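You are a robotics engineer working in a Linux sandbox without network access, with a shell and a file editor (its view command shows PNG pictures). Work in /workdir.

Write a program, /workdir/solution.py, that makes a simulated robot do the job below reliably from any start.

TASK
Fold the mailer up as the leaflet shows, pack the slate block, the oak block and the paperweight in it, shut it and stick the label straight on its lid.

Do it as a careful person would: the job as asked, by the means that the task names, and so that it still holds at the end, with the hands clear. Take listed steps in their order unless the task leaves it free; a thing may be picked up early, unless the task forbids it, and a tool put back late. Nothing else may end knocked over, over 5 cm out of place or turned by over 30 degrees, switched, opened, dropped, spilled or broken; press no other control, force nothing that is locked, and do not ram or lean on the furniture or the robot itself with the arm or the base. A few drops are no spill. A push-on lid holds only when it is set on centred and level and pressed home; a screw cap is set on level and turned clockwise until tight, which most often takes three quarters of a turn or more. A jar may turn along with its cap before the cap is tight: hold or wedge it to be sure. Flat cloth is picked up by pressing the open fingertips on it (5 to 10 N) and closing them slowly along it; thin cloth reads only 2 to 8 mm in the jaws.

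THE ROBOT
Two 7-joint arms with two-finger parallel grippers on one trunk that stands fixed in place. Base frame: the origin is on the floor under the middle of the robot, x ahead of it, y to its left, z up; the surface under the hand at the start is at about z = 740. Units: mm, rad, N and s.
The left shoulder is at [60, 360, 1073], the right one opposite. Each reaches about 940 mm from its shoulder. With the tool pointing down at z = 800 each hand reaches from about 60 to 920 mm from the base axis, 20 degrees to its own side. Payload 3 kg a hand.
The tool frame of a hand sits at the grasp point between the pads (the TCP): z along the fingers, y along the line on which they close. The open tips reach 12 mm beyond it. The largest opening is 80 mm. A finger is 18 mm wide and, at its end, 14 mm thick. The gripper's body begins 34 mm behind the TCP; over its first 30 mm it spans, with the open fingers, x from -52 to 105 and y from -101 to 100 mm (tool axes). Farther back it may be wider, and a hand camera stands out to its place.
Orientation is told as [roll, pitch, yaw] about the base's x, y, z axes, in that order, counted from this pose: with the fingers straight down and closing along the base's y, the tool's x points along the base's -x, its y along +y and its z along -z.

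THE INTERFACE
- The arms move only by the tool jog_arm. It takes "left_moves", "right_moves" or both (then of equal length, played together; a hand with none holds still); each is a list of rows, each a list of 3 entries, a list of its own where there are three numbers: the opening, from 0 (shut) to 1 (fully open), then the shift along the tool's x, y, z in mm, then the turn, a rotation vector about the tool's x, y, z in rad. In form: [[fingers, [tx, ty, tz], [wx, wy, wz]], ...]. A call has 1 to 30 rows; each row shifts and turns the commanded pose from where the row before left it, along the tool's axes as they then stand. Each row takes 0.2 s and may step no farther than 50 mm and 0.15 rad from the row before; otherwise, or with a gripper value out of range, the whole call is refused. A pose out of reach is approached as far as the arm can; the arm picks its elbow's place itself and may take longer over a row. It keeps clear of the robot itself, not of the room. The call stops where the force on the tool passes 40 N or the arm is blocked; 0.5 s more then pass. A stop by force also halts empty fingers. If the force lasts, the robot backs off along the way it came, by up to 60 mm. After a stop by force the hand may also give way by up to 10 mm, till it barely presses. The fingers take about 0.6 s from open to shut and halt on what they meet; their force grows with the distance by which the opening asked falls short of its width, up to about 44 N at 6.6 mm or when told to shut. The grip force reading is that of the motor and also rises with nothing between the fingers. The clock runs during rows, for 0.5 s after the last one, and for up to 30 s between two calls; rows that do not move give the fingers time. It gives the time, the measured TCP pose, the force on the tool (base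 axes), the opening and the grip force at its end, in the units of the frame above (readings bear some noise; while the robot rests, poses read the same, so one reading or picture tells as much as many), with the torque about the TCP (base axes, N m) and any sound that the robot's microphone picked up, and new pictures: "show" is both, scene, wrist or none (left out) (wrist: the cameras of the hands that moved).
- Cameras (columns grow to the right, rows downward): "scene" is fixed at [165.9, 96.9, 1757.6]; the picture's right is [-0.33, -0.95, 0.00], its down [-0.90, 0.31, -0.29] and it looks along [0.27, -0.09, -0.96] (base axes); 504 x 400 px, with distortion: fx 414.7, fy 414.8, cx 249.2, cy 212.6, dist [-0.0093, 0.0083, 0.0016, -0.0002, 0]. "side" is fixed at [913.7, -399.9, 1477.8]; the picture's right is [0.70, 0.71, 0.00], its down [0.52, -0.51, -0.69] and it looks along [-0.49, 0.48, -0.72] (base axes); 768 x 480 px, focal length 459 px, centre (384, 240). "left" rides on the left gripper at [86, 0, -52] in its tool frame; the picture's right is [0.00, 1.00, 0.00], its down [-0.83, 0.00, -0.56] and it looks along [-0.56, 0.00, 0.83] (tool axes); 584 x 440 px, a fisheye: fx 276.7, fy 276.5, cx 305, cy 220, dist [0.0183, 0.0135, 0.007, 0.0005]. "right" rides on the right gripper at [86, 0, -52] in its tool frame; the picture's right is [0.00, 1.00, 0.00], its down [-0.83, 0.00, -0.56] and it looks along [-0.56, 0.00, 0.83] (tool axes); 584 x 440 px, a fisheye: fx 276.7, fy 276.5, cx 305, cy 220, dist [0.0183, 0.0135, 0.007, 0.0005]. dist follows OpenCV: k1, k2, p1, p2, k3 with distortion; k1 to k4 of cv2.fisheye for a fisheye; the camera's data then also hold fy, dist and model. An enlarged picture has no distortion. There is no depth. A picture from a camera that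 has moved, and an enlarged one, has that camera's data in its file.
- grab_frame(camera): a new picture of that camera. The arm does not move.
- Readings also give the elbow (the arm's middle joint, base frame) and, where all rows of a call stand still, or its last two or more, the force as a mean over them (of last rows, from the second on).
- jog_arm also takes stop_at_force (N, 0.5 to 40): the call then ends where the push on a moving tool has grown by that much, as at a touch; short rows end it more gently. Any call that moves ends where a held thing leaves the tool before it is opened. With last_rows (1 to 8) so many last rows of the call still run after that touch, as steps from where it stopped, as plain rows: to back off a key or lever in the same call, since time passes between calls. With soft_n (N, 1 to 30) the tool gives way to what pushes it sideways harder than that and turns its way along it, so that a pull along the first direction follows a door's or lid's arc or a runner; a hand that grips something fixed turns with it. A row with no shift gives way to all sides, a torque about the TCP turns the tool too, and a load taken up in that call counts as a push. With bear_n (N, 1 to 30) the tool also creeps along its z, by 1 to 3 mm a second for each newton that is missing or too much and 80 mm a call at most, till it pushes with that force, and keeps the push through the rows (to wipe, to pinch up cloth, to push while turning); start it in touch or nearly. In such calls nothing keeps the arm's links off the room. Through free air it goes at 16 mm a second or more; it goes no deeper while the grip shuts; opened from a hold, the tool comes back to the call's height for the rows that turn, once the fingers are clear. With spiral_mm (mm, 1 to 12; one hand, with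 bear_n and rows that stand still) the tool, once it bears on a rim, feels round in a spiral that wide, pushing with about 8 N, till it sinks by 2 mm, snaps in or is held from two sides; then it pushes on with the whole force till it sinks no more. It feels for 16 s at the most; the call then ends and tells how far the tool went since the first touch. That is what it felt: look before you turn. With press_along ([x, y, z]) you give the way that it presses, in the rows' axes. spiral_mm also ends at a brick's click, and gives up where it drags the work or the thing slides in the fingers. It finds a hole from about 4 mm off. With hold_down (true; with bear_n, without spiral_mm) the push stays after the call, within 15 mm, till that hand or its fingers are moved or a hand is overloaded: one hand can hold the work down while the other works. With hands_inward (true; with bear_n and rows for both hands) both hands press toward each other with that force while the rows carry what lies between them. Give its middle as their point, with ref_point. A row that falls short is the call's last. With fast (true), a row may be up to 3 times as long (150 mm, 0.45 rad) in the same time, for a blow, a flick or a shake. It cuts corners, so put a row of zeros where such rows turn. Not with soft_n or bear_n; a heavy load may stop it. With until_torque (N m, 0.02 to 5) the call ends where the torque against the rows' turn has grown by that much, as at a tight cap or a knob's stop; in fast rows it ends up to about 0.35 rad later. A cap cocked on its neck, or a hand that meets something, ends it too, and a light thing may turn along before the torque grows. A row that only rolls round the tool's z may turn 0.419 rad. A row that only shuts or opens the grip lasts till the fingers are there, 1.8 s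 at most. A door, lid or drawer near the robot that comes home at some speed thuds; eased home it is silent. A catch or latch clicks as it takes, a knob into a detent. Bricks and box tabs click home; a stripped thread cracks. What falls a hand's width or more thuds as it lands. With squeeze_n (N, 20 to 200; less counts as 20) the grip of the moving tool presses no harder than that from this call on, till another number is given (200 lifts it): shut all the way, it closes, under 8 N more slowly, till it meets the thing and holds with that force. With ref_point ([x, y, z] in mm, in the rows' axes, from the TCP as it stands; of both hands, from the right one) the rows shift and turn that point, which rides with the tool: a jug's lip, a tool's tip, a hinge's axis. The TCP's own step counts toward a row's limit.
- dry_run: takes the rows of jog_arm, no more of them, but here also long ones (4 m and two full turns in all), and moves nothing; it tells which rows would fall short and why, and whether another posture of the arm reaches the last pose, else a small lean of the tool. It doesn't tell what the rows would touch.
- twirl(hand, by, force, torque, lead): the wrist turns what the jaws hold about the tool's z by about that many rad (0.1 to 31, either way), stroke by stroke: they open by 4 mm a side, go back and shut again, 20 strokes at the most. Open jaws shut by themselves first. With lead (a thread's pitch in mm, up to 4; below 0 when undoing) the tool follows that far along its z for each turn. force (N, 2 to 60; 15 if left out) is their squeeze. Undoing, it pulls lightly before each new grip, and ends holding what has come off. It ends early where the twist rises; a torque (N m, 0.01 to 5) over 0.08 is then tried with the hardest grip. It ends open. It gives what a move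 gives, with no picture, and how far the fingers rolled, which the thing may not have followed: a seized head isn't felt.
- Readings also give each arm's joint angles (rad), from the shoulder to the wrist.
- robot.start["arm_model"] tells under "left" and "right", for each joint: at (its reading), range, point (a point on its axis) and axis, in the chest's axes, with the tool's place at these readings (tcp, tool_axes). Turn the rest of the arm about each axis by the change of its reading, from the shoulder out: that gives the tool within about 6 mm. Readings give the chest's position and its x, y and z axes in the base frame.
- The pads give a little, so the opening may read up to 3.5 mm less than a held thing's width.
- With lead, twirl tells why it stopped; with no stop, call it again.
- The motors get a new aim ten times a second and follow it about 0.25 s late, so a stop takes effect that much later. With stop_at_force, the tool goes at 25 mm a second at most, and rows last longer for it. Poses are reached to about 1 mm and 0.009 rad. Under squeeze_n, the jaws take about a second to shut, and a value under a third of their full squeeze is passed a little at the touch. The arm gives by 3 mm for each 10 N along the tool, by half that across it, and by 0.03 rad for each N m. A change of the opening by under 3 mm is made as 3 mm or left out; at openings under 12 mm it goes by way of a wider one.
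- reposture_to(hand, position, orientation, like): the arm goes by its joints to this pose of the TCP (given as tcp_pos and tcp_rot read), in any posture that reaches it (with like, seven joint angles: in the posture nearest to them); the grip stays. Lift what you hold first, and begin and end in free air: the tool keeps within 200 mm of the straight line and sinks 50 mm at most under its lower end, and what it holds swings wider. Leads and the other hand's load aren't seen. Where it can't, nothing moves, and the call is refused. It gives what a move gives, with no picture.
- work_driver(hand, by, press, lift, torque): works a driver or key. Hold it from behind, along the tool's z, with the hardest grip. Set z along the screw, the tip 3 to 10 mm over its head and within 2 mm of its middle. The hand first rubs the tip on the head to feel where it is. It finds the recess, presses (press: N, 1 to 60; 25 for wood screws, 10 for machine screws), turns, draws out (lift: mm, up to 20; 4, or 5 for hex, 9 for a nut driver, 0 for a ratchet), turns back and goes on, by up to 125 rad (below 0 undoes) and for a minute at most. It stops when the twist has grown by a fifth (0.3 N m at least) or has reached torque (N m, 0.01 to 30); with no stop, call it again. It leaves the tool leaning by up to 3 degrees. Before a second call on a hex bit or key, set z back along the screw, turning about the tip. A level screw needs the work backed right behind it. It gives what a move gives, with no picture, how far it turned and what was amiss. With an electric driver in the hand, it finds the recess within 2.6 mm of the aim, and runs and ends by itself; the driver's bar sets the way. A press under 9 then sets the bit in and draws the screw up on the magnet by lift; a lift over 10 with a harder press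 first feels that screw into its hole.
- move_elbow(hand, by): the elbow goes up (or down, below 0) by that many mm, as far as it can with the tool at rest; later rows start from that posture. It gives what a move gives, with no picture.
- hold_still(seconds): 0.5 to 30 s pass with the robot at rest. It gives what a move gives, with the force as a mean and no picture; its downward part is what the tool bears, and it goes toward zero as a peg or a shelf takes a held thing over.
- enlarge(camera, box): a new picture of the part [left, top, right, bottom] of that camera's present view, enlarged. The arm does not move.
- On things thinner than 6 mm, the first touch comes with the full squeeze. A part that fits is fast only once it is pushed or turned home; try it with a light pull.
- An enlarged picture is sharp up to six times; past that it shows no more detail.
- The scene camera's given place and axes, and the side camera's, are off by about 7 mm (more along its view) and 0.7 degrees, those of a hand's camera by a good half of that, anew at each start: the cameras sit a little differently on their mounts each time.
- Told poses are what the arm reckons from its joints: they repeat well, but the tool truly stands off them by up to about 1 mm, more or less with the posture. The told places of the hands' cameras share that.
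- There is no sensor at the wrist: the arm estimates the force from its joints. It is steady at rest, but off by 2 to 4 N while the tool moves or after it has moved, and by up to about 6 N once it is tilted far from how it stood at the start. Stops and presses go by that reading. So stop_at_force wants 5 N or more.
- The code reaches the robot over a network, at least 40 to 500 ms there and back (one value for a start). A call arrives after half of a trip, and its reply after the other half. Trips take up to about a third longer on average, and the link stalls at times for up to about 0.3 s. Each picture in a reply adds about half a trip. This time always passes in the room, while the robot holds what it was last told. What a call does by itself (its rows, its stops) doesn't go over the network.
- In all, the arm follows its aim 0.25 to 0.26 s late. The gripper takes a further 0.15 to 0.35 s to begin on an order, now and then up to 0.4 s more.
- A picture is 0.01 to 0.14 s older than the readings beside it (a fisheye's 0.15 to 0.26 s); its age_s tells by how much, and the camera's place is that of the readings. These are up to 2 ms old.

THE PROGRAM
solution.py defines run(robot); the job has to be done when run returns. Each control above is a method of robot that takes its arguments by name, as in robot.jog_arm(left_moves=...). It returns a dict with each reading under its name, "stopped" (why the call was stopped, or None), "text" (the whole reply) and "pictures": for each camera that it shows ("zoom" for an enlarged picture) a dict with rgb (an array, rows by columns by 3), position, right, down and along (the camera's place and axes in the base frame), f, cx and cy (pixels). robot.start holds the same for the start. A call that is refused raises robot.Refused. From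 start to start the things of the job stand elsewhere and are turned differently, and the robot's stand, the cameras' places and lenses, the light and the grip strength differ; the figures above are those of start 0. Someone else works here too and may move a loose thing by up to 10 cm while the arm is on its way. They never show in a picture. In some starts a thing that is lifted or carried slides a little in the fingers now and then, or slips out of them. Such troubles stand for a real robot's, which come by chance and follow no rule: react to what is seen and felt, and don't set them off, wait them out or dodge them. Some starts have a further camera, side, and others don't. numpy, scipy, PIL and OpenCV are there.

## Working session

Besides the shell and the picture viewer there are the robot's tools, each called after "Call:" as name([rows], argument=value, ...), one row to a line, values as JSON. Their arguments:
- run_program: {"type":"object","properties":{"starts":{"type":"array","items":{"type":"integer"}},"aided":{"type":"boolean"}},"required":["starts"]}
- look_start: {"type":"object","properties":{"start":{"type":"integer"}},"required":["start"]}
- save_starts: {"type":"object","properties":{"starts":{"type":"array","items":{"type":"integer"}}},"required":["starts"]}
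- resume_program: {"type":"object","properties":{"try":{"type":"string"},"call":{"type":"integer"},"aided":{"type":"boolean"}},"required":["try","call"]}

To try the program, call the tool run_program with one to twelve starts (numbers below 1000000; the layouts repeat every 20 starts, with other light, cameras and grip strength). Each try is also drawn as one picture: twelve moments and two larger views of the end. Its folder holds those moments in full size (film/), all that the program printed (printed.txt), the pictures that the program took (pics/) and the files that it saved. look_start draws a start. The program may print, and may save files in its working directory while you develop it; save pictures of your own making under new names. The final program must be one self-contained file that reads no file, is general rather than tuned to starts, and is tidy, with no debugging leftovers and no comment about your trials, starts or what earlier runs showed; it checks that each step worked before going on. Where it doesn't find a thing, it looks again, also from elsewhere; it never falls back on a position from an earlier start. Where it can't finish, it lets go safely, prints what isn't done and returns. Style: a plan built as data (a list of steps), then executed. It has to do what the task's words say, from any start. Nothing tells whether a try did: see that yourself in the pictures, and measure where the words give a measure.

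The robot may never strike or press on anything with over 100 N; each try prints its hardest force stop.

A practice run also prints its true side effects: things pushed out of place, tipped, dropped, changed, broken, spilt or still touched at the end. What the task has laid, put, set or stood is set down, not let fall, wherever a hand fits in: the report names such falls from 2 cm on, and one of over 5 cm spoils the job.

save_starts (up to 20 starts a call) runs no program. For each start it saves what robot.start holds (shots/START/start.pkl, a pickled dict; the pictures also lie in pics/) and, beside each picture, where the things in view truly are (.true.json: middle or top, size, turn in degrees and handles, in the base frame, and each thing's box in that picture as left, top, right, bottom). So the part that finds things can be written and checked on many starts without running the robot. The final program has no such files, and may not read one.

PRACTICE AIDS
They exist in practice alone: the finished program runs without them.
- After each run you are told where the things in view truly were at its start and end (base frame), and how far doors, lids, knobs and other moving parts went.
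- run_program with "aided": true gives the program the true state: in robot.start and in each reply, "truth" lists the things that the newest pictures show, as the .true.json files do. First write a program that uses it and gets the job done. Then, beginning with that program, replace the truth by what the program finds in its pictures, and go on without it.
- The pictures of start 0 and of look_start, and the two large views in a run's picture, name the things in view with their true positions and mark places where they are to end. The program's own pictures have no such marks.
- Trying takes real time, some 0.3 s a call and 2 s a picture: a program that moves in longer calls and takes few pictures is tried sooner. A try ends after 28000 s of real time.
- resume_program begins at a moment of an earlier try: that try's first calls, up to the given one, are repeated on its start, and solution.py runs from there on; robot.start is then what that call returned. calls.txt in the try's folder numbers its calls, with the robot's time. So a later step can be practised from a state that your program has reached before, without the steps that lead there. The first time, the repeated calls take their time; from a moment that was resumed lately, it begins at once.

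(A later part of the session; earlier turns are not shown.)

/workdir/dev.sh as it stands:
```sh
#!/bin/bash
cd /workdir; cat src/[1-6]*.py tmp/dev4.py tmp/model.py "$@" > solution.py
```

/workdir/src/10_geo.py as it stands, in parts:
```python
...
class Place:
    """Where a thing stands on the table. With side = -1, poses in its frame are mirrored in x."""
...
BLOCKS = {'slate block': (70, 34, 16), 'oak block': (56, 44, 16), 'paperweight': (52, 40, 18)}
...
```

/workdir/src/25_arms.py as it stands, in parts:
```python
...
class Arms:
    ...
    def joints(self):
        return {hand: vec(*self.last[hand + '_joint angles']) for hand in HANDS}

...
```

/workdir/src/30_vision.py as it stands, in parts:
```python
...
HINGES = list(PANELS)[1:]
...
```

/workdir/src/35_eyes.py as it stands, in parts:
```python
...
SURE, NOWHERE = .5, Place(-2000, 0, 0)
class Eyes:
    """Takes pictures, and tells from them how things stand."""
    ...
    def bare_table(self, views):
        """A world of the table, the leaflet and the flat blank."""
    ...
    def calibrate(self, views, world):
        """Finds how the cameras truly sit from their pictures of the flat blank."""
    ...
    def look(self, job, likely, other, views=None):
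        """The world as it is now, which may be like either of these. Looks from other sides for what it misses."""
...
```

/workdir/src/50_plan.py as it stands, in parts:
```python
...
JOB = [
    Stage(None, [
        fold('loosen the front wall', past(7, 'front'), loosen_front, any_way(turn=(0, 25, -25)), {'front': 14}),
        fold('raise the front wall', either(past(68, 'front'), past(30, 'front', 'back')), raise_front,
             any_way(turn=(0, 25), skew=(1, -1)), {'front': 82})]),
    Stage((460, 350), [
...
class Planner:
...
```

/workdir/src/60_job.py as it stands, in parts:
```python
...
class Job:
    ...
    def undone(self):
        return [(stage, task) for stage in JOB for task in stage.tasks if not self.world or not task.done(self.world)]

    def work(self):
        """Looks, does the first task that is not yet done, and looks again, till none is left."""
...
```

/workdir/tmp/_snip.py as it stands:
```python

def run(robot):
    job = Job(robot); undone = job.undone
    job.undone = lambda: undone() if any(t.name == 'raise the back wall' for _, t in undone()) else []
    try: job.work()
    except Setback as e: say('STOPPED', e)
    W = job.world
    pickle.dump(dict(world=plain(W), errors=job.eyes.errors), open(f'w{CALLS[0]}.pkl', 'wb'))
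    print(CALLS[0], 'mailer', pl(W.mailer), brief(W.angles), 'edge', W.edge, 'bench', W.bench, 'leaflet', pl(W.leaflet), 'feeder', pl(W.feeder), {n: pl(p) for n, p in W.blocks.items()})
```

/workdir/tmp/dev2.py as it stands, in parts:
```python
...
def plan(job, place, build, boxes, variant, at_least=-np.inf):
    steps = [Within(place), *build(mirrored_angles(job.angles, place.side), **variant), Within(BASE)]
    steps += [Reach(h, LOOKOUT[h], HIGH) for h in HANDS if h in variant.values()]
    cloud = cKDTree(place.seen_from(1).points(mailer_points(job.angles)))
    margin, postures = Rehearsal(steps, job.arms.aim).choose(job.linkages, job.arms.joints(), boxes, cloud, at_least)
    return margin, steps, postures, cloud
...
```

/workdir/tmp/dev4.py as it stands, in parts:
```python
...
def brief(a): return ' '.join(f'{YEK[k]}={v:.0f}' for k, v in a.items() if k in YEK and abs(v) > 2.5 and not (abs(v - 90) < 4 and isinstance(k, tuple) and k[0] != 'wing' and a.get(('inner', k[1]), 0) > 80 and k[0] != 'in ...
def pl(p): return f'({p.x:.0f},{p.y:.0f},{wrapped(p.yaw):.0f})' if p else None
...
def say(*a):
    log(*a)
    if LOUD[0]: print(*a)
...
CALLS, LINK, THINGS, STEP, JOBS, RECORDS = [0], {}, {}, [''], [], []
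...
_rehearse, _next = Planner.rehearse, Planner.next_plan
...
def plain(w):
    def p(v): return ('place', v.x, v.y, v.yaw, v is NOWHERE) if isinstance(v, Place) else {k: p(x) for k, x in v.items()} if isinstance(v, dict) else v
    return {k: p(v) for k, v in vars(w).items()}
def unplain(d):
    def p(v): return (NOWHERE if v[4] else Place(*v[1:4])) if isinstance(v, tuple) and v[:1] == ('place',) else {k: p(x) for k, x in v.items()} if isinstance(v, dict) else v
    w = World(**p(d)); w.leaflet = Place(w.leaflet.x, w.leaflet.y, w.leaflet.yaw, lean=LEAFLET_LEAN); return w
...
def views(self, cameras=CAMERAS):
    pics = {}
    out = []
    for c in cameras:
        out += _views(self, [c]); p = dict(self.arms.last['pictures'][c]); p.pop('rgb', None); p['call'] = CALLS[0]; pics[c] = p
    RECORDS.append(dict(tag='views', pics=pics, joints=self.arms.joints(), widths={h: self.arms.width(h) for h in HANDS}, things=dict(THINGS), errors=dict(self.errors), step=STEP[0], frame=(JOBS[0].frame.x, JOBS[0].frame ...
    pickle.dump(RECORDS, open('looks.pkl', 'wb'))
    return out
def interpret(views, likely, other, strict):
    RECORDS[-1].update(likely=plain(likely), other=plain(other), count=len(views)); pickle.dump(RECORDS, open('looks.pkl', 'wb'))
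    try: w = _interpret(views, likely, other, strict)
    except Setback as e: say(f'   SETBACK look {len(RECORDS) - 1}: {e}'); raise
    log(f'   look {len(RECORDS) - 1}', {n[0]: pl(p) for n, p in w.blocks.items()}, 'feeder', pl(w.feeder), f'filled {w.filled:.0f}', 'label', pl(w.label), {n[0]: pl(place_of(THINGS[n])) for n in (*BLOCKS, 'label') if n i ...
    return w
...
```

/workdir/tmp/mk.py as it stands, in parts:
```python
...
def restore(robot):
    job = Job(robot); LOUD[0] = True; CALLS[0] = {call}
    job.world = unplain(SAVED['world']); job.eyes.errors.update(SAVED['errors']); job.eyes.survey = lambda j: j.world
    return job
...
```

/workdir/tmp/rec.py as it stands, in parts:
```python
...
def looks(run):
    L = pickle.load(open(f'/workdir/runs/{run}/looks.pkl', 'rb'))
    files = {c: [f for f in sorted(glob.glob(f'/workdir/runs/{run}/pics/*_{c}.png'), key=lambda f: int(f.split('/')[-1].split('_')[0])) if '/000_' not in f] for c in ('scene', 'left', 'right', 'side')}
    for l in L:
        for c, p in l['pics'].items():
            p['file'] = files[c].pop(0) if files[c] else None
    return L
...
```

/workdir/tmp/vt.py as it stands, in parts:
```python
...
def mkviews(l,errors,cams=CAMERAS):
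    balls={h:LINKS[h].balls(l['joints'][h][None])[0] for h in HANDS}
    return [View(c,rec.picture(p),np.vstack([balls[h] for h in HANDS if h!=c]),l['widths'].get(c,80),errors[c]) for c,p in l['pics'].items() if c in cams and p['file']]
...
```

```bash
cd /workdir && cat > tmp/s329b.py <<'EOF'
def run(robot):
    job = restore(robot); CALLS[0] = 260; undone = job.undone
    W = replace(job.world, mailer=Place(363, 91, -91), blocks={'slate block': Place(686, 499, 90), 'oak block': Place(255, -145, 90), 'paperweight': Place(514, -164, 42)})
    job.world = W = job.eyes.look(job, W, W)
    print('mailer', pl(W.mailer), brief(W.angles), {n: pl(p) for n, p in W.blocks.items()}, job.arms.joints())
    job.undone = lambda: undone() if any(t.name == 'fold the right ears in' for _, t in undone()) and CALLS[0] < 290 else []
    try: job.work()
    except Setback as e: say('STOPPED', e)
    print({k: (pl(v[0]), v[1]) for k, v in job.planner.chosen.items()}, job.planner.accepted)
EOF
python3 tmp/mk.py 121_start329 188 tmp/s329b.py
```

```text
(no output)
```

Call:
resume_program(try="120_start329", call=260, aided=true)

```text
start 329: the program ran to its end; ended at 646 s after 59 calls; force stops 1, the hardest at 40 N; side effects: none; picture: runs/122_start329/film.png
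truly, at the start (base frame, mm): mailer middle [356.0, 194.0, 741.0], turned -97.0 degrees; slate block middle [605.0, -1.0, 748.0], turned -135.0 degrees; mailer inside top [360.0, 193.0, 743.0], turned -97.0 degrees; oak block middle [422.0, -135.0, 748.0], turned 94.0 degrees; paperweight middle [514.0, -164.0, 749.0], turned 42.0 degrees; label middle [448.0, 459.0, 815.0], turned -52.0 degrees; mailer left back ear middle [453.0, 295.0, 741.0], turned to 0.0 degrees (shut 90.0, open 0.0); mailer left wall top middle [377.0, 356.0, 741.0], turned to -0.0 degrees (shut 90.0, open 0.0); mailer left outer wall middle [372.0, 320.0, 741.0], turned to -0.0 degrees (shut 90.0, open 0.0); mailer left inner wall middle [381.0, 392.0, 741.0], turned to -0.0 degrees (shut 90.0, open 0.0); label feeder middle [480.0, 484.0, 777.0], turned -52.0 degrees; mailer left lid wing middle [536.0, 278.0, 741.0], turned to 0.0 degrees (shut 90.0, open 0.0); mailer left front ear middle [288.0, 316.0, 741.0], turned to -0.0 degrees (shut 90.0, open 0.0); mailer back wall middle [441.0, 183.0, 741.0], turned to -0.0 degrees (shut 90.0, open 0.0); mailer lid middle [523.0, 172.0, 741.0], turned to -0.0 degrees (shut 90.0, open 0.0); mailer front wall middle [272.0, 204.0, 741.0], turned to 0.0 degrees (shut 90.0, open 0.0)
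truly, at the end (base frame, mm): mailer middle [476.0, 141.0, 741.0], turned -90.0 degrees; slate block middle [686.0, 499.0, 748.0], turned 180.0 degrees; mailer inside top [480.0, 141.0, 743.0], turned -90.0 degrees; oak block middle [259.0, -148.0, 748.0], turned 90.0 degrees; paperweight middle [514.0, -164.0, 749.0], turned 42.0 degrees; label middle [448.0, 459.0, 815.0], turned -52.0 degrees; silver polish tin lid middle [505.0, -400.0, 879.0], turned -90.0 degrees; silver polish tin middle [505.0, -400.0, 870.0], turned -90.0 degrees; polishing cloth middle [335.0, -404.0, 861.0], its own corners [[236.0, -297.0, 861.0], [225.0, -491.0, 861.0], [422.0, -504.0, 862.0], [433.0, -310.0, 862.0]], 100% lying open; lamp plug middle [640.0, -360.0, 932.0], turned 0.0 degrees; mailer left lid wing middle [578.0, 247.0, 846.0], turned to 0.0 degrees (shut 90.0, open 0.0); mailer tuck flap middle [613.0, 141.0, 919.0], turned to 1.3 degrees (shut 90.0, open 0.0); mailer left front ear middle [420.0, 253.0, 773.0], turned to -0.7 degrees (shut 90.0, open 0.0); mailer lid middle [579.0, 141.0, 847.0], turned to -0.2 degrees (shut 90.0, open 0.0); mailer left back ear middle [542.0, 253.0, 770.0], turned to -1.1 degrees (shut 90.0, open 0.0); mailer left wall top middle [476.0, 305.0, 742.0], turned to -0.6 degrees (shut 90.0, open 0.0)
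truly, parts that move: mailer left back ear turns from 90 (shut) to 0 (open) degrees: 0 at the start, -4.4 to 0.1 on the way, -1.1 at the end; mailer left wall top turns from 90 (shut) to 0 (open) degrees: -0 at the start, -0.6 to 0.3 on the way, -0.6 at the end; mailer left outer wall turns from 90 (shut) to 0 (open) degrees: -0 at the start, -0 to 2.3 on the way, 0.2 at the end; mailer left inner wall turns from 90 (shut) to 0 (open) degrees: -0 at the start, -0.1 to 0.8 on the way, 0.6 at the end; mailer left lid wing turns from 90 (shut) to 0 (open) degrees: 0 at the start, 0 to 0.1 on the way, 0 at the end; mailer left front ear turns from 90 (shut) to 0 (open) degrees: -0 at the start, -11.7 to -0 on the way, -0.7 at the end; mailer back wall turns from 90 (shut) to 0 (open) degrees: -0 at the start, -0.2 to 89.5 on the way, 64.3 at the end; mailer lid turns from 90 (shut) to 0 (open) degrees: -0 at the start, -0.2 to 12 on the way, -0.2 at the end
mailer (365,91,-91) F=82 B=78 L=3 {'slate block': '(688,498,-179)', 'oak block': '(255,-145,90)', 'paperweight': '(514,-164,42)'} {'left': array([-0.2, -0.5,  0.2,  2.6,  0.4,  1.2, -2. ]), 'right': array([-0.1, -0.5,  0. ,  2.6,  0.5,  1.2, -2. ])}
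263 t=515 (365,91,-91) [F=82 B=78 L=3] > slide the mailer (475,140,-90) -1,l m=18 (172r 29s)
281 t=572 (477,140,-90) [F=82 B=76] > fold the right ears in  1,l,r m=15 (1r 0s)
{'fold the right ears in': ('(475,140,-90)', 1)} {'roll the right side in': np.float64(44.212432861328125), 'fold the right ears in': np.float64(1.652145402038272)}
```

```bash
cd /workdir && ls runs/121_start329/pics | grep png | head -20 | tr '\n' ' '; python3 - <<'EOF'
from PIL import Image
import numpy as np, glob
a=sorted(glob.glob('runs/120_start329/pics/*.png'))[:14]; b=sorted(glob.glob('runs/121_start329/pics/*.png'))[:14]
for x,y in zip(a,b):
    A,B=np.asarray(Image.open(x)).astype(int),np.asarray(Image.open(y)).astype(int)
    print(x[-14:],y[-14:],abs(A-B).mean() if A.shape==B.shape else None)
EOF
cat tmp/vb.py tmp/v5.py | head -80; cat src/35_eyes.py
```

```text
000_left.png 000_right.png 000_scene.png 000_side.png 001_scene.png 002_left.png 003_right.png 012_left.png 013_right.png 021_left.png 022_right.png 027_scene.png 028_left.png 029_right.png 066_scene.png 067_left.png 068_right.png 103_scene.png 104_left.png 105_right.png s/000_left.png s/000_left.png 0.0014736405147364052
/000_right.png /000_right.png 0.0
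/000_scene.png /000_scene.png 0.00013062169312169313
s/000_side.png s/000_side.png 0.00032371238425925927
/001_scene.png /001_scene.png 0.00019675925925925926
s/002_left.png s/002_left.png 0.0005980178497301785
/003_right.png /003_right.png 0.0
s/012_left.png s/012_left.png 2.2067234848484847
/013_right.png /013_right.png 1.0886999273557492
s/021_left.png s/021_left.png 2.9575952158572023
/022_right.png /022_right.png 1.991648505603985
/026_scene.png /027_scene.png 7.077184193121693
s/027_left.png s/028_left.png 6.116915732669157
/028_right.png /029_right.png 6.360699460356995
"""bench for runs made with dev4"""
exec(open('/workdir/tmp/vt.py').read())
src=open('/workdir/tmp/dev4.py').read(); exec(src[src.index('def plain'):src.index('_views, _interpret')])
def pl(p): return f'({p.x:.0f},{p.y:.0f},{wrapped(p.yaw):.0f})' if p else None
RUNS4=[r.split('/')[-2] for r in sorted(glob.glob('/workdir/runs/*/looks.pkl')) if r.split('/')[-2][:3]>='085' and r.split('/')[-2][:3] not in ('086','087')]
def views_of(L,i):
    out=[]; j=i
    while len(out)<L[i].get('count',1):
        out+=mkviews(L[j],L[i]['errors'] if j<i and j>3 else next(l['errors'] for l in L[max(j,4):]+L[-1:]) if j<=3 else L[j]['errors']); j-=1
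    return out
"""replays the looks of runs: python3 tmp/v5.py part parts [prefix]"""
exec(open('/workdir/tmp/vb.py').read())
part,parts=map(int,sys.argv[1:3])
for r in [r for r in RUNS4 if r.startswith(tuple(sys.argv[3:]) or '')][part::parts]:
    L=rec.looks(r); out=[]; n=0
    for i,l in enumerate(L):
        if 'likely' not in l or not all(p['file'] for p in l['pics'].values()): continue
        a,b=unplain(l['likely']),unplain(l['other']); n+=1
        try: w=interpret(views_of(L,i),a,b,True)
        except Setback as e: out.append(f'{i}:{e}'); continue
        if 'mailer' not in l['things']: continue
        M=tplace(l,'mailer')
        if M.distance(w.mailer)>3.5 or abs(M.turn_to(w.mailer))>2: out.append(f'{i}:mailer{pl(w.mailer)}{pl(M)}')
        if a.feeder is NOWHERE and 'label' in l['things'] and (w.feeder.distance(tplace(l,'label'))>6 or abs(w.feeder.turn_to(tplace(l,'label')))>4): out.append(f'{i}:feeder{pl(w.feeder)}{pl(tplace(l,"label"))}')
        for name in BLOCKS:
            if name not in l['things']: continue
            T=tplace(l,name); inside=(abs(M.local(T.origin)[:2])<(90,50)).all()
            if name in w.blocks and (w.blocks[name].distance(T)>7 or abs(w.blocks[name].turn_to(T,180))>8) or name not in w.blocks and not inside: out.append(f'{i}:{name[0]}{pl(w.blocks.get(name))}{pl(T)}')
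    print(r,n,' '.join(out),flush=True)
# ================================================================ finding the things

def table_edge(views, xs, ys, axis):
    """Where, along x or y, the dark gap beside the table gives way to its top."""
    steps = []
    for view in views:
        pale = np.moveaxis(view.where_free(np.clip(view.pallor, -.55, -.15), level_grid(xs, ys, 0)), axis, 0)
        steps.append(pale[4:] - pale[:-4])
    steps = np.hstack(steps)
    seen = np.isfinite(steps).sum(1)
    strength = np.nansum(steps, 1) / np.maximum(seen, .5 * seen.max())
    return (xs, ys)[axis][2 + np.argmax(np.convolve(strength, (1, 2, 1), 'same'))]


def table_edges(views):
    """The near edge and the right one, which the bench hides from the right hand."""
    edge = table_edge([view for view in views if view.camera != 'left'], np.arange(130, 560, 5.), np.arange(-240, 500, 10.), 0)
    return edge, table_edge([view for view in views if view.camera != 'right'], np.arange(edge + 30, edge + 450, 10.), np.arange(-430, -170, 5.), 1)


def find_leaflet(views, edge):
    """By its two rows of five green drawings, with white paper above and below each."""
    marks = np.array([(x, 0, z + beside) for beside in (0, -52, 62) for x in range(-160, 161, 80) for z in (58, 190)])
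    grid = level_grid(np.arange(edge + 400, edge + 760, 8.), np.arange(-200, 400, 10.), 0).reshape(-1, 3)
    maps = [cv2.GaussianBlur(np.clip(view.greenness, -.15, .3), (0, 0), view.focal[0] / 120) for view in views]
    results = []
    for yaw in range(-120, -59, 3):
        points = grid[:, None] + marks @ Place(0, 0, yaw, lean=LEAFLET_LEAN).axes.T
        green = np.array([view.where_free(image, points) for view, image in zip(views, maps)]).reshape(len(views), -1, 3, 10)
        scores = np.nansum(green[:, :, 0] - green[:, :, 1:].max(2), (0, 2))
        results.append((scores.max(), Place(*grid[scores.argmax(), :2], yaw, lean=LEAFLET_LEAN)))
    return best_of(results)[1]


def blobs(views, world, clue, z, size, count):
    """The middles of the clearest patches of about that size on the table."""
    grid = level_grid(np.arange(world.edge + (-60 if clue == 'green' else 10), world.leaflet.x + 100, 5.), world.bench + np.arange(10, TABLE_WIDTH, 5.), z)
    maps = np.array([view.where_free(view.clues[clue].likely, grid) for view in views])
    likely, middles = np.float32(np.nansum(maps, 0) / (np.isfinite(maps).sum(0) + .3)), []
    inner, outer = (cv2.blur(likely, (side // 5,) * 2, borderType=cv2.BORDER_CONSTANT) for side in (size, 3 * size))
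    score = inner - .7 * outer
    while len(middles) < count and score.max() > .1:
        distance = np.linalg.norm(grid - grid.reshape(-1, 3)[score.argmax()], axis=2)
        middles.append(np.average(grid[distance < size], 0, likely[distance < size]))
        score[distance < 1.1 * size] = 0
    return middles


def turned_about(spot, yaws, middle=(0, 0, 0)):
    """Places, turned in these ways, that put the `middle` of a thing on the spot."""
    return [Place(*(spot - rot(Z, yaw) @ middle)[:2], yaw) for yaw in yaws]


def rigid_fit(shape, match, views, places, step):
    """How sure it is that the shape lies near one of these places, and just where."""
    state = climb(match, max(map(state_of, places), key=match), {0: step, 1: step, 2: 10})[1]
    state = shape.fit(views, state, state, vec(5, 5, 10), (step, 3))
    return shape.sureness(views, state), Place(*state)


def block_near(views, name, places):
    shape = BLOCK_SHAPES[name]
    fits = [rigid_fit(shape, shape.matcher(views), views, places, 6)]
    if name != 'slate block':
        fits.append(rigid_fit(shape, shape.matcher(views), views, [Place(fits[0][1].x, fits[0][1].y, fits[0][1].yaw + 90)], 6))
    return best_of(fits)


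def speckle(views, place):
    """How strong the pattern on a block's top is: the paperweight has a white one, the oak block hardly any."""
    top = place.points([(x, y, 17) for x in range(-16, 17, 2) for y in range(-12, 13, 2)])
    seen = sorted([(view.pixel_size(place.origin), view.where_free(view.pattern, top).mean()) for view in views])
    return np.mean([strength for _, strength in seen if np.isfinite(strength)][:2] or 0)


def find_blocks(views, world, hints, packed):
    """The places of those blocks that are seen on the table: near the places hinted at for each or, unless it seems packed, elsewhere."""
    def is_new(sureness, place):
        return (sureness > SURE and place.x > world.edge + 8 and place.y > world.bench + 10 and not world.is_in_mailer(place)
                and clearance(as_balls([place.origin]), world.fixtures()) > -1 and all(place.distance(other) > 30 for other in found.values()))

    found = {}
    for name, places in hints.items():
        unmoved = [(BLOCK_SHAPES[name].sureness(views, state_of(place)) + .15, place) for place in places]
        sureness, place = best_of([*unmoved, block_near(views, name, places)])
        if is_new(sureness, place) and min(map(place.distance, places)) < 25:
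            found[name] = place
    for name in [name for name in reversed(hints) if name not in found and name not in packed]:
        spots = blobs(views, world, BLOCK_SHAPES[name].clue, 10, 40, 5)
        fits = [fit for fit in (block_near(views, name, turned_about(spot, range(0, 180, 20))) for spot in spots) if is_new(*fit)]
        if fits:
            found[name] = best_of([(sureness + 2 * (name == 'paperweight') * speckle(views, place), place) for sureness, place in fits])[1]
    return {name: found[name] for name in hints if name in found}


def find_feeder(views, world):
    """It is nearly square, so it is the label that tells which way it faces."""
    body, label = FEEDER.matcher(views), LABEL.matcher(views)
    fits = [rigid_fit(FEEDER, lambda state: body(state) + 2 * label(state), views, turned_about(spot, range(0, 360, 15), (0, 41, 0)), 12)
            for spot in blobs(views, world, 'black', 45, 110, 4)]
    fits = [(sureness + LABEL.sureness(views, state_of(place)), place) for sureness, place in fits if sureness > SURE]
    if not fits:
        raise Setback('the label feeder is not to be seen')
    return best_of(fits)[1]


def search_mailer(views, world, turn):
    """Likely states anywhere on the table, with the folds of this world and turned from it by up to `turn`."""
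    match, middle = MAILER.matcher(views), MAILER.points(state_of(BASE, world.angles)).mean(0) - TABLE * Z
    states = [state_of(place, world.angles) for spot in blobs(views, world, 'green', middle[2], 250, 1)
              for place in turned_about(spot, world.mailer.yaw + np.arange(-turn, turn, 15), middle)]
    return sorted(states, key=match)[-6:]


def find_mailer(views, likely, other):
    """The mailer's state. Its folds stay as in the likely world unless the pictures clearly show otherwise."""
    def merit(state):
        return match(state) - np.interp(abs(state - expected)[3:], [0, 30, 130], [0, 450, 750]).sum()

    def placed(states):
        return best_of([climb(merit, state, {0: 12, 1: 12, 2: 5}) for state in states])[1]

    def refolded(state, indices, angles):
        state = state.copy()
        state[indices] = angles
        return state

    def refined(states, loose):
        state = placed(states)
        for _ in range(2):
            for indices, rests in resting_folds():
                if any(loose[index - 3] for index in indices):
                    state = max([refolded(state, indices, angles) for angles in (state[indices], expected[indices], *rests)], key=merit)
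            state = placed([state])
        state = MAILER.fit(views, state, state, np.r_[10, 10, 5, np.where(loose, 3, .5)])
        return MAILER.sureness(views, state), state

    match, expected = MAILER.matcher(views), state_of(likely.mailer, likely.angles)
    guesses = np.unique([state_of(a.mailer, b.angles) for a, b in product((likely, other), repeat=2)], axis=0)
    sureness, state = refined(guesses, [abs(likely.angles[hinge] - other.angles[hinge]) > 8 or hinge in ('back', 'lid', 'tuck')
                                        and not likely.is_fast(hinge) for hinge in HINGES])
    if sureness < .8:
        anew = refined([state, *search_mailer(views, likely, 60), *search_mailer(views, other, 60)], [True] * len(HINGES))
        sureness, state = best_of([(sureness, state), (anew[0] - .1, anew[1])])
    if sureness < .55:
        raise Setback('the mailer is not to be seen standing on the table')
    angles = dict(zip(HINGES, state[3:]))
    for world, hinge in product((other, likely), HINGES):      # the last few degrees of a square fold hide within the outline
        if 80 < world.angles[hinge] < angles[hinge] + 14 and (hinge != 'back' or likely.latched):
            angles[hinge] = world.angles[hinge]
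    return Place(*state[:3]), angles


def covered_floor(views, mailer):
    """How much of the floor is hidden by what lies on it (mm²)."""
    floor, view = mailer.points([(x, y, 19) for x in range(-78, 79, 2) for y in range(-36, 37, 2)]), next(v for v in views if v.camera == 'scene')
    return 4 * np.nansum(1 - view.where_free(view.clues['green'].likely, floor))


def label_on_lid(views, mailer):
    """The label's place, if it is seen on the lid."""
    places = [Place(*mailer.points((x, y, 0))[:2], mailer.yaw) for x in range(-45, 46, 15) for y in (-6, 6)]
    sureness, place = rigid_fit(LID_LABEL, LID_LABEL.matcher(views), views, places, 3)
    return place if sureness > SURE and (abs(mailer.local(place.origin)[:2]) < (70, 30)).all() else None


def interpret(views, likely, other, strict):
    """The world that these pictures show. Unless `strict`, a block that was last handled may be hidden where it should be."""
    views = without(views, (LEAFLET, likely.leaflet))
    feeder = find_feeder(views, likely) if likely.feeder is NOWHERE else likely.feeder
    views = without(views, (FEEDER, feeder))
    hints = {name: [world.blocks[name] for world in (likely, other) if name in world.blocks] for name in BLOCKS}
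    hints = {name: places for name, places in hints.items() if places}
    mailer, angles = find_mailer(without(views, *[(BLOCK_SHAPES[name], place) for name in hints for place in hints[name]]), likely, other)
    world = replace(likely, feeder=feeder, mailer=mailer, angles=angles, filled=covered_floor(views, mailer))
    packed = [name for name, places in hints.items() if len(places) == 1 and world.filled > likely.filled + 400]
    world.blocks = find_blocks(views, world, hints, packed)
    for name, places in hints.items():
        if name in world.blocks or name in packed:
            continue
        if places[0] is NOWHERE or strict and likely.blocks.get(name) is not other.blocks.get(name):
            raise Setback(f'the {name} is not to be seen')
        if name in likely.blocks:
            world.blocks[name] = places[0]
    if likely.label or other.label:
        world.label = label_on_lid(views, mailer)
    return world


SURE, NOWHERE = .5, Place(-2000, 0, 0)


class Eyes:
    """Takes pictures, and tells from them how things stand."""

    def __init__(self, arms, linkages):
        self.arms, self.linkages = arms, linkages
        self.errors = {camera: np.zeros(6) for camera in CAMERAS}

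    def views(self, cameras=CAMERAS):
        balls, views = {hand: self.linkages[hand].balls(joints[None])[0] for hand, joints in self.arms.joints().items()}, []
        for camera in cameras:
            self.arms.call('grab_frame', camera=camera)
            views.append(View(camera, self.arms.last['pictures'][camera], np.vstack([balls[hand] for hand in HANDS if hand != camera]),
                              self.arms.width(camera) if camera in HANDS else 0, self.errors[camera]))
        return views

    def bare_table(self, views):
        """A world of the table, the leaflet and the flat blank."""
        edge, bench = table_edges(views)
        world = World(BASE, dict.fromkeys(HINGES, 0.), {}, NOWHERE, edge, bench, find_leaflet(views, edge))
        views = without(views, (LEAFLET, world.leaflet))
        match, states = MAILER.matcher(views), search_mailer(views, world, 180)
        if not states:
            raise Setback('the mailer is not to be seen')
        return replace(world, mailer=Place(*best_of([climb(match, state, {0: 30, 1: 30, 2: 8}) for state in states])[1][:3]))

    def calibrate(self, views, world):
        """Finds how the cameras truly sit from their pictures of the flat blank."""
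        blank, state = without(views, (LEAFLET, world.leaflet)), state_of(world.mailer, world.angles)
        state = MAILER.fit(blank, state, state, np.r_[50, 50, 20, np.full(len(HINGES), .1)], (20, 12, 6, 3), self.errors)
        for view in views:
            view.correct(self.errors[view.camera])
        edge, bench = table_edges(views[-3:])
        return replace(world, mailer=Place(*state[:3]), edge=edge, bench=bench)

    def survey(self, job):
        """Looks from several sides, and again if the blank was moved meanwhile."""
        for _ in range(3):
            views = self.views()
            world = self.bare_table(views)
            for roll in (-75, 75, 0):
                job.go_to_lookouts(world, roll)
                views += self.views(HANDS if roll else CAMERAS)
            world = self.calibrate(views, self.bare_table(views[-3:]))
            if MAILER.sureness(views[:3], state_of(world.mailer, world.angles)) > .75:
                break
        world = replace(world, blocks=dict.fromkeys(BLOCKS, NOWHERE))
        return self.look(job, world, world, views)

    def look(self, job, likely, other, views=None):
        """The world as it is now, which may be like either of these. Looks from other sides for what it misses."""
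        views = views or self.views()
        for roll in (-75, 75):
            try:
                return interpret(views, likely, other, strict=True)
            except Setback:
                job.go_to_lookouts(likely, roll)
                views = self.views() + views
        return interpret(views, likely, other, strict=False)

    def block_under(self, hand, name, place):
        sureness, seen = block_near(self.views([hand]), name, [place])
        return Place(seen.x, seen.y, place.yaw + place.turn_to(seen, 180)) if sureness > SURE else None

    def hanging_label(self, hand, frame, jaws, along):
        """For a label that hangs from the jaws in this direction before the lid: by how much it is longer than expected,
        and the turn about the jaws that makes it straight. None if there is none."""
        def step(image, distances, across):
            """Where the image's values rise along a strip of the label, and by how much."""
            points = frame.points(jaws + ((LABEL_LENGTH + distances)[:, None, None] * along + across[:, None] * X) @ askew.T)
            profile = np.median(view.sample(image, points), 1)
            rises = profile[8:] - profile[:-8]
            near = np.maximum(rises - rises.max() / 2, 0) + 1e-9
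            return near @ distances[4:-4] / near.sum(), rises.max()

        view, askew = self.views([hand])[0], np.eye(3)
        surplus, rise = step(view.greenness, np.arange(-32, 20, .5), np.arange(-16, 17, 2))
        if rise < .08:
            return None
        for reach in (12, 20, 24):
            left, right = (step(-view.clues['white'].value, surplus + np.arange(-8, 8, .5), side * np.linspace(reach / 2, reach, 13))[0]
                           for side in (-1, 1))
            askew = rot(np.cross(X, along), np.clip(np.degrees((right - left) / (1.5 * reach)), -8, 8)) @ askew
        return surplus, askew.T

    def label_under(self, hand, place):
        """The place of the label, if it is on the feeder."""
        views = self.views([hand])
        body, label = FEEDER.matcher(views), LABEL.matcher(views)
        sureness, seen = rigid_fit(LABEL, lambda state: body(state) + 2 * label(state), views, [place], 5)
        return seen if sureness > .35 else None
```

```bash
cd /workdir && cat tmp/vt.py tmp/rec.py; cat runs/120_start329/pics/324_scene.json | head -c 900; echo; head -40 runs/120_start329/calls.txt | tr '\n' ';'; grep -n 'def fixtures' -A22 src/10_geo.py src/15_model.py src/20_steps.py | cut -c1-220
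```

```text
"""vision test bench"""
import sys, glob, time, os; sys.path.insert(0,'/workdir'); sys.path.insert(0,'/workdir/tmp'); import vis0, rec
exec(''.join(open(f).read() for f in sorted(glob.glob('/workdir/src/[1-6]*.py')))); exec(open('/workdir/tmp/layouts.py').read()); exec(open('/workdir/tmp/model.py').read())
import pickle; cv2.setNumThreads(1)
np.set_printoptions(precision=1, suppress=True, linewidth=220)
src=open('/workdir/tmp/dev3.py').read(); exec(src[src.index('SHORT ='):src.index('LOG = open')])
S0=vis0.load(0); LINKS={h:Linkage(S0,h) for h in HANDS}
def mkviews(l,errors,cams=CAMERAS):
    balls={h:LINKS[h].balls(l['joints'][h][None])[0] for h in HANDS}
    return [View(c,rec.picture(p),np.vstack([balls[h] for h in HANDS if h!=c]),l['widths'].get(c,80),errors[c]) for c,p in l['pics'].items() if c in cams and p['file']]
def tplace(l,n): t=l['things'][n]; return Place(*t['centre'][:2],t['yaw'])
def overlay(v,items,scale=1):
    im=cv2.resize(np.uint8(np.clip(v.rgb*(.6+.4*v.free[...,None])*1.2,0,255)),None,fx=scale,fy=scale,interpolation=cv2.INTER_CUBIC)
    for sh,st in items:
        m,px,f=sh.draw(v,sh.points(st))
        for fc in sh.faces:
            if f[fc[0]]: cv2.polylines(im,[np.int32(8*((px[fc]+.5)*scale-.5))],True,(255,60,60),1,cv2.LINE_AA,3)
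    return im
def crop(v,items,centre,mm,size=300):
    sc=size/(mm/v.pixel_size(centre)); im=overlay(v,items,sc); c=(v.project(centre)+.5)*sc
    return cv2.getRectSubPix(im,(size,size),tuple(map(float,c)))
def montage(tiles,cols,name='a'):
    h=max(t.shape[0] for t in tiles); w=max(t.shape[1] for t in tiles); T=[cv2.copyMakeBorder(t,0,h-t.shape[0],0,w-t.shape[1],0) for t in tiles]
    while len(T)%cols: T.append(T[0]*0)
    cv2.imwrite(f'/workdir/tmp/{name}.png',np.vstack([np.hstack(T[i:i+cols]) for i in range(0,len(T),cols)])[...,::-1])
RUNS=[r.split('/')[-2] for r in sorted(glob.glob('/workdir/runs/*/looks.pkl')) if r.split('/')[-2][:3] in ('072','080','084')]
"""recorded looks of a run"""
import pickle, glob, json, cv2, numpy as np
def looks(run):
    L = pickle.load(open(f'/workdir/runs/{run}/looks.pkl', 'rb'))
    files = {c: [f for f in sorted(glob.glob(f'/workdir/runs/{run}/pics/*_{c}.png'), key=lambda f: int(f.split('/')[-1].split('_')[0])) if '/000_' not in f] for c in ('scene', 'left', 'right', 'side')}
    for l in L:
        for c, p in l['pics'].items():
            p['file'] = files[c].pop(0) if files[c] else None
    return L
def picture(p):
    q = dict(p); q['rgb'] = cv2.imread(p['file'])[..., ::-1].copy(); return q
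{"position": [97.2, -16.3, 1715.0], "right": [0.5367, -0.8438, 0.0], "down": [-0.7744, -0.4926, -0.397], "along": [0.335, 0.2131, -0.9178], "f": 432.5, "cx": 249.2, "cy": 212.6, "fy": 432.6, "dist": [-0.0093, 0.0083, 0.0016, -0.0002, 0], "model": "radial", "age_s": 0.099}
1 0.1 s grab_frame;2 0.3 s grab_frame;3 0.6 s grab_frame;4 3.4 s jog_arm;5 5.7 s reposture_to;6 8.0 s reposture_to;7 10.3 s reposture_to;8 11.2 s jog_arm;9 13.4 s reposture_to;10 13.5 s grab_frame;11 13.8 s grab_frame;12 16.5 s reposture_to;13 19.0 s reposture_to;14 21.1 s reposture_to;15 23.1 s reposture_to;16 25.1 s reposture_to;17 25.2 s grab_frame;18 25.4 s grab_frame;19 28.0 s reposture_to;20 30.6 s reposture_to;21 30.8 s grab_frame;22 31.0 s grab_frame;23 31.5 s grab_frame;24 56.2 s reposture_to;25 58.3 s reposture_to;26 60.4 s reposture_to;27 62.2 s jog_arm;28 63.9 s jog_arm;29 66.3 s jog_arm;30 68.6 s reposture_to;31 70.8 s reposture_to;32 72.7 s jog_arm;33 74.2 s jog_arm;34 75.4 s jog_arm;35 76.4 s jog_arm;36 77.2 s jog_arm;37 78.1 s jog_arm;38 79.5 s jog_arm;39 81.3 s jog_arm;40 82.2 s jog_arm;src/10_geo.py:274:    def fixtures(self):
src/10_geo.py-275-        """Boxes round the wall, the bench and what stands on it, the leaflet, the feeder, the robot's stand and its mast."""
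src/10_geo.py-276-        far = 2000
src/10_geo.py-277-        return [(BASE, (-far, self.bench + TABLE_WIDTH, -far), (far, far, far)),
src/10_geo.py-278-                (BASE, (self.edge - 20, -far, -far), (far, self.bench - 22, 125)),
src/10_geo.py-279-                (BASE, (self.edge + 380, -far, 0), (far, self.bench - 30, 240)),
src/10_geo.py-280-                (self.leaflet, (-235, -12, 0), (235, 200, 315)),
src/10_geo.py-281-                (self.feeder, (-60, -18, 0), (60, 100, FEEDER_TOP)),
src/10_geo.py-282-                (BASE, (-far, -far, -far), (165, far, 15)),
src/10_geo.py-283-                (BASE, (-190, -20, -far), (-150, 20, far))]
src/10_geo.py-284-
src/10_geo.py-285-
```

```bash
cd /workdir && export OMP_NUM_THREADS=1 && cat > tmp/v329.py <<'EOF'
exec(open('/workdir/tmp/vb.py').read())
import json
L = rec.looks('121_start329')
def load(n, c):
    p = json.load(open(f'/workdir/runs/120_start329/pics/{n:03d}_{c}.json')); p = {k: np.array(v) if isinstance(v, list) else v for k, v in p.items()}
    p['file'] = f'/workdir/runs/120_start329/pics/{n:03d}_{c}.png'; return p
sets = [{'scene': 1, 'left': 2, 'right': 3}, {'left': 12, 'right': 13}, {'left': 21, 'right': 22}, {'scene': 26, 'left': 27, 'right': 28}]
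class A: pass
eyes = Eyes(None, LINKS); views = []
for l, s in zip(L, sets):
    print({c: np.round(np.array(l['pics'][c]['position']) - load(n, c)['position']) for c, n in s.items()})
    views += mkviews(dict(l, pics={c: load(n, c) for c, n in s.items()}), eyes.errors)
W = eyes.calibrate(views, eyes.bare_table(views[-3:]))
W = replace(W, blocks=dict.fromkeys(BLOCKS, NOWHERE)); W = interpret(views, W, W, True)
print('mailer', pl(W.mailer), 'edge', W.edge, 'bench', W.bench, 'leaflet', pl(W.leaflet), 'feeder', pl(W.feeder), {n: pl(p) for n, p in W.blocks.items()})
l = rec.looks('122_start329')[0]
a = unplain(l['likely']); a = replace(a, edge=W.edge, bench=W.bench, leaflet=W.leaflet, feeder=W.feeder, angles={**dict.fromkeys(HINGES, 0.), 'front': 82, 'back': 78})
b = replace(a, angles={**a.angles, 'back': 0})
w = interpret(mkviews(dict(l, pics={c: load(n, c) for c, n in {'scene': 300, 'left': 301, 'right': 302}.items()}), eyes.errors), a, b, True)
print('mailer', pl(w.mailer), brief(w.angles), {n: pl(p) for n, p in w.blocks.items()})
os.makedirs('/workdir/runs/999_x', exist_ok=True); pickle.dump(dict(world=plain(w), errors=eyes.errors), open('/workdir/runs/999_x/w1.pkl', 'wb'))
a = replace(w, blocks={**w.blocks, 'oak block': Place(559, 299, 90)})
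w = interpret(mkviews(dict(l, pics={c: load(n, c) for c, n in {'scene': 324, 'left': 325, 'right': 326}.items()}), eyes.errors), a, w, True)
print('mailer', pl(w.mailer), brief(w.angles), {n: pl(p) for n, p in w.blocks.items()})
pickle.dump(dict(world=plain(w), errors=eyes.errors), open('/workdir/runs/999_x/w2.pkl', 'wb'))
EOF
time python3 tmp/v329.py
```

```text
{'scene': array([0., 0., 0.]), 'left': array([0., 0., 0.]), 'right': array([0., 0., 0.])}
{'left': array([0., 0., 0.]), 'right': array([ 0., -0., -0.])}
{'left': array([ 0., -0., -1.]), 'right': array([ 0., -0., -1.])}
{'scene': array([0., 0., 0.]), 'left': array([-0.,  0.,  0.]), 'right': array([ 1., -0., -0.])}
mailer (357,193,-97) edge 205.0 bench -260.0 leaflet (693,110,-96) feeder (448,458,-52) {'slate block': '(608,-1,46)', 'oak block': '(424,-136,94)', 'paperweight': '(516,-164,43)'}
mailer (365,91,-91) F=82 B=78 L=3 {'slate block': '(690,500,176)', 'oak block': '(255,-145,90)', 'paperweight': '(514,-164,42)'}
mailer (364,91,-91) F=82 B=78 L=3 {'slate block': '(690,500,176)', 'oak block': '(559,299,90)', 'paperweight': '(514,-164,42)'}
real	0m19.663s
user	0m19.306s
sys	0m0.288s
```

```bash
cd /workdir && export OMP_NUM_THREADS=1 && cat > tmp/p329.py <<'EOF'
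_ait = Planner.all_in_turn
def ait(self, world, tasks, allowed):
    r = _ait(self, world, tasks, allowed); print('   ', pl(world.mailer), len(tasks), f'allowed {allowed:.0f}', r and [round(p.margin) for p in r], flush=True); return r
Planner.all_in_turn = ait
_sl = Planner.sliding
def sl(self, world, way):
    r = _sl(self, world, way); print('      slide', r and round(r.margin), flush=True); return r
Planner.sliding = sl
t = time.time(); plan = _next(P, W, JOB[4]); print(plan and (plan.name, plan.margin, {n: pl(p) for n, p in plan.outcome.blocks.items()}), {k: (pl(v[0]), v[1]) for k, v in P.chosen.items()}, P.accepted, time.time() - t, flush=True)
W2 = unplain(pickle.load(open(f'{d}/w2.pkl', 'rb'))['world'])
t = time.time(); plan = _next(P, W2, JOB[4]); print(plan and (plan.name, plan.margin), time.time() - t)
EOF
timeout 200 python3 tmp/r2.py 999 1 9 "$(cat tmp/p329.py)" > tmp/p329.out 2>&1; grep -v 'None$' tmp/p329.out | cut -c1-300; wc -l tmp/p329.out
```

```text
mailer (365,91,-91) edge 205.0 bench -260.0 leaflet (693,110,-96) feeder (448,458,-52) {'slate block': '(690,500,176)', 'oak block': '(255,-145,90)', 'paperweight': '(514,-164,42)'}
    (460,125,-78) 3 allowed 324 [-10, 9, 8]
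      slide 18
    (490,95,-78) 3 allowed 96 [2, 4, 2]
      slide 24
    (460,95,-78) 3 allowed 56 [16, 25, 11]
      slide 25
    (460,95,-78) 3 allowed 332 [16, 25, 11]
      slide 25
('move the paperweight aside', 23.5, {'slate block': '(690,500,176)', 'oak block': '(255,-145,90)', 'paperweight': '(585,-175,90)'}) {'fold the left ears in': ('(460,95,-78)', 3)} {'roll the left side in': np.float64(5.06269148320991)} 15.315722227096558
    (460,95,-78) 3 allowed 332 [16, 25, 11]
      slide 25
('move the paperweight aside', 23.5) 1.617950201034546
35 tmp/p329.out
```

```bash
cd /workdir && export OMP_NUM_THREADS=1 && sed -i 's/JOB\[4\]/JOB[3]/g' tmp/p329.py; timeout 200 python3 tmp/r2.py 999 1 9 "$(cat tmp/p329.py)" > tmp/p329.out 2>&1; grep -v 'None$' tmp/p329.out | cut -c1-300; wc -l tmp/p329.out
```

```text
mailer (365,91,-91) edge 205.0 bench -260.0 leaflet (693,110,-96) feeder (448,458,-52) {'slate block': '(690,500,176)', 'oak block': '(255,-145,90)', 'paperweight': '(514,-164,42)'}
    (475,135,-90) 3 allowed 324 [14, -8, 22]
      slide 19
    (505,135,-90) 3 allowed 72 [14, -7, 22]
      slide -6
    (505,165,-102) 3 allowed 72 [25, -5, 25]
      slide 10
    (475,135,-78) 3 allowed 61 [12, 7, 25]
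      slide 2
    (445,135,-78) 3 allowed 35 [8, 2, 25]
      slide 24
    (475,195,-66) 3 allowed 29 [7, 4, 25]
      slide -32
    (365,91,-91) 1 allowed 332 [-33]
    (475,135,-90) 1 allowed 187 [14]
      slide -32
    (445,135,-90) 1 allowed 187 [11]
      slide -32
    (505,135,-90) 1 allowed 187 [14]
      slide -32
    (445,165,-78) 1 allowed 187 [-2]
      slide -32
    (505,165,-102) 1 allowed 187 [25]
      slide -32
    (415,135,-90) 1 allowed 187 [-3]
      slide -32
    (475,135,-102) 1 allowed 187 [18]
      slide -32
    (475,135,-78) 1 allowed 187 [12]
      slide -32
    (535,135,-90) 1 allowed 187 [13]
      slide -32
    (475,105,-90) 1 allowed 187 [-1]
      slide -32
    (445,135,-102) 1 allowed 187 [18]
      slide -32
    (445,135,-78) 1 allowed 187 [8]
      slide -32
    (505,135,-102) 1 allowed 187 [18]
      slide -32
    (505,135,-78) 1 allowed 187 [4]
      slide -32
    (445,105,-90) 1 allowed 187 [-1]
      slide -32
    (505,105,-90) 1 allowed 187 [-1]
      slide -32
    (535,165,-102) 1 allowed 187 [25]
      slide -32
    (565,165,-90) 1 allowed 187 [0]
      slide -32
    (415,135,-102) 1 allowed 187 [14]
      slide -32
    (415,135,-78) 1 allowed 187 [-21]
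      slide -32
    (535,135,-102) 1 allowed 187 [18]
      slide -32
    (535,135,-78) 1 allowed 187 [-15]
      slide -32
    (535,195,-102) 1 allowed 187 [12]
      slide -32
    (415,105,-90) 1 allowed 187 [-1]
      slide -32
    (475,105,-102) 1 allowed 187 [1]
      slide -32
    (475,105,-78) 1 allowed 187 [-11]
      slide -32
    (535,105,-90) 1 allowed 187 [-13]
      slide -32
    (445,105,-78) 1 allowed 187 [-4]
      slide -32
    (475,75,-90) 1 allowed 187 [-23]
      slide -32
    (565,165,-102) 1 allowed 187 [25]
      slide -32
    (535,105,-102) 1 allowed 187 [1]
      slide -32
    (505,75,-90) 1 allowed 187 [-23]
      slide -32
    (385,105,-90) 1 allowed 187 [-21]
      slide -32
    (475,165,-114) 1 allowed 187 [-6]
      slide -32
    (415,75,-90) 1 allowed 187 [-23]
      slide -32
    (535,75,-90) 1 allowed 187 [-23]
      slide -32
    (505,165,-114) 1 allowed 187 [10]
      slide -32
    (475,195,-66) 1 allowed 187 [7]
      slide -32
    (445,75,-102) 1 allowed 187 [-21]
      slide -32
    (445,195,-66) 1 allowed 187 [-26]
      slide -32
    (505,195,-114) 1 allowed 187 [5]
      slide -32
    (595,165,-102) 1 allowed 187 [6]
      slide -32
    (535,75,-102) 1 allowed 187 [-21]
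      slide -32
    (535,195,-114) 1 allowed 187 [20]
      slide -32
    (475,105,-66) 1 allowed 187 [-8]
      slide -32
    (355,105,-102) 1 allowed 187 [-26]
      slide -32
    (415,105,-114) 1 allowed 187 [-26]
      slide -32
    (535,105,-114) 1 allowed 187 [12]
      slide -32
    (595,225,-102) 1 allowed 187 [12]
      slide -32
    (475,75,-114) 1 allowed 187 [-6]
      slide -32
    (445,75,-66) 1 allowed 187 [-31]
      slide -32
    (565,225,-114) 1 allowed 187 [20]
      slide -32
    (355,75,-102) 1 allowed 187 [-21]
      slide -32
    (415,75,-114) 1 allowed 187 [-15]
      slide -32
    (535,75,-114) 1 allowed 187 [-6]
      slide -32
    (565,255,-114) 1 allowed 187 [-2]
      slide -32
    (415,45,-114) 1 allowed 187 [-25]
      slide -32
    (385,45,-114) 1 allowed 187 [-25]
      slide -32
    (365,91,-91) 1 allowed 332 [-33]
('move the oak block aside', 17.5, {'slate block': '(690,500,176)', 'oak block': '(560,300,90)', 'paperweight': '(514,-164,42)'}) {'fold the right ears in': ('(365,91,-91)', 1)} {'roll the right side in': np.float64(28.757738923191358), 'fold the right ears in': np.float64(187.07815551757812)} 63.79
    (364,91,-91) 1 allowed 332 [-33]
('fold the right ears in', np.float64(-32.703704833984375)) 0.3362162113189697
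243 tmp/p329.out
```

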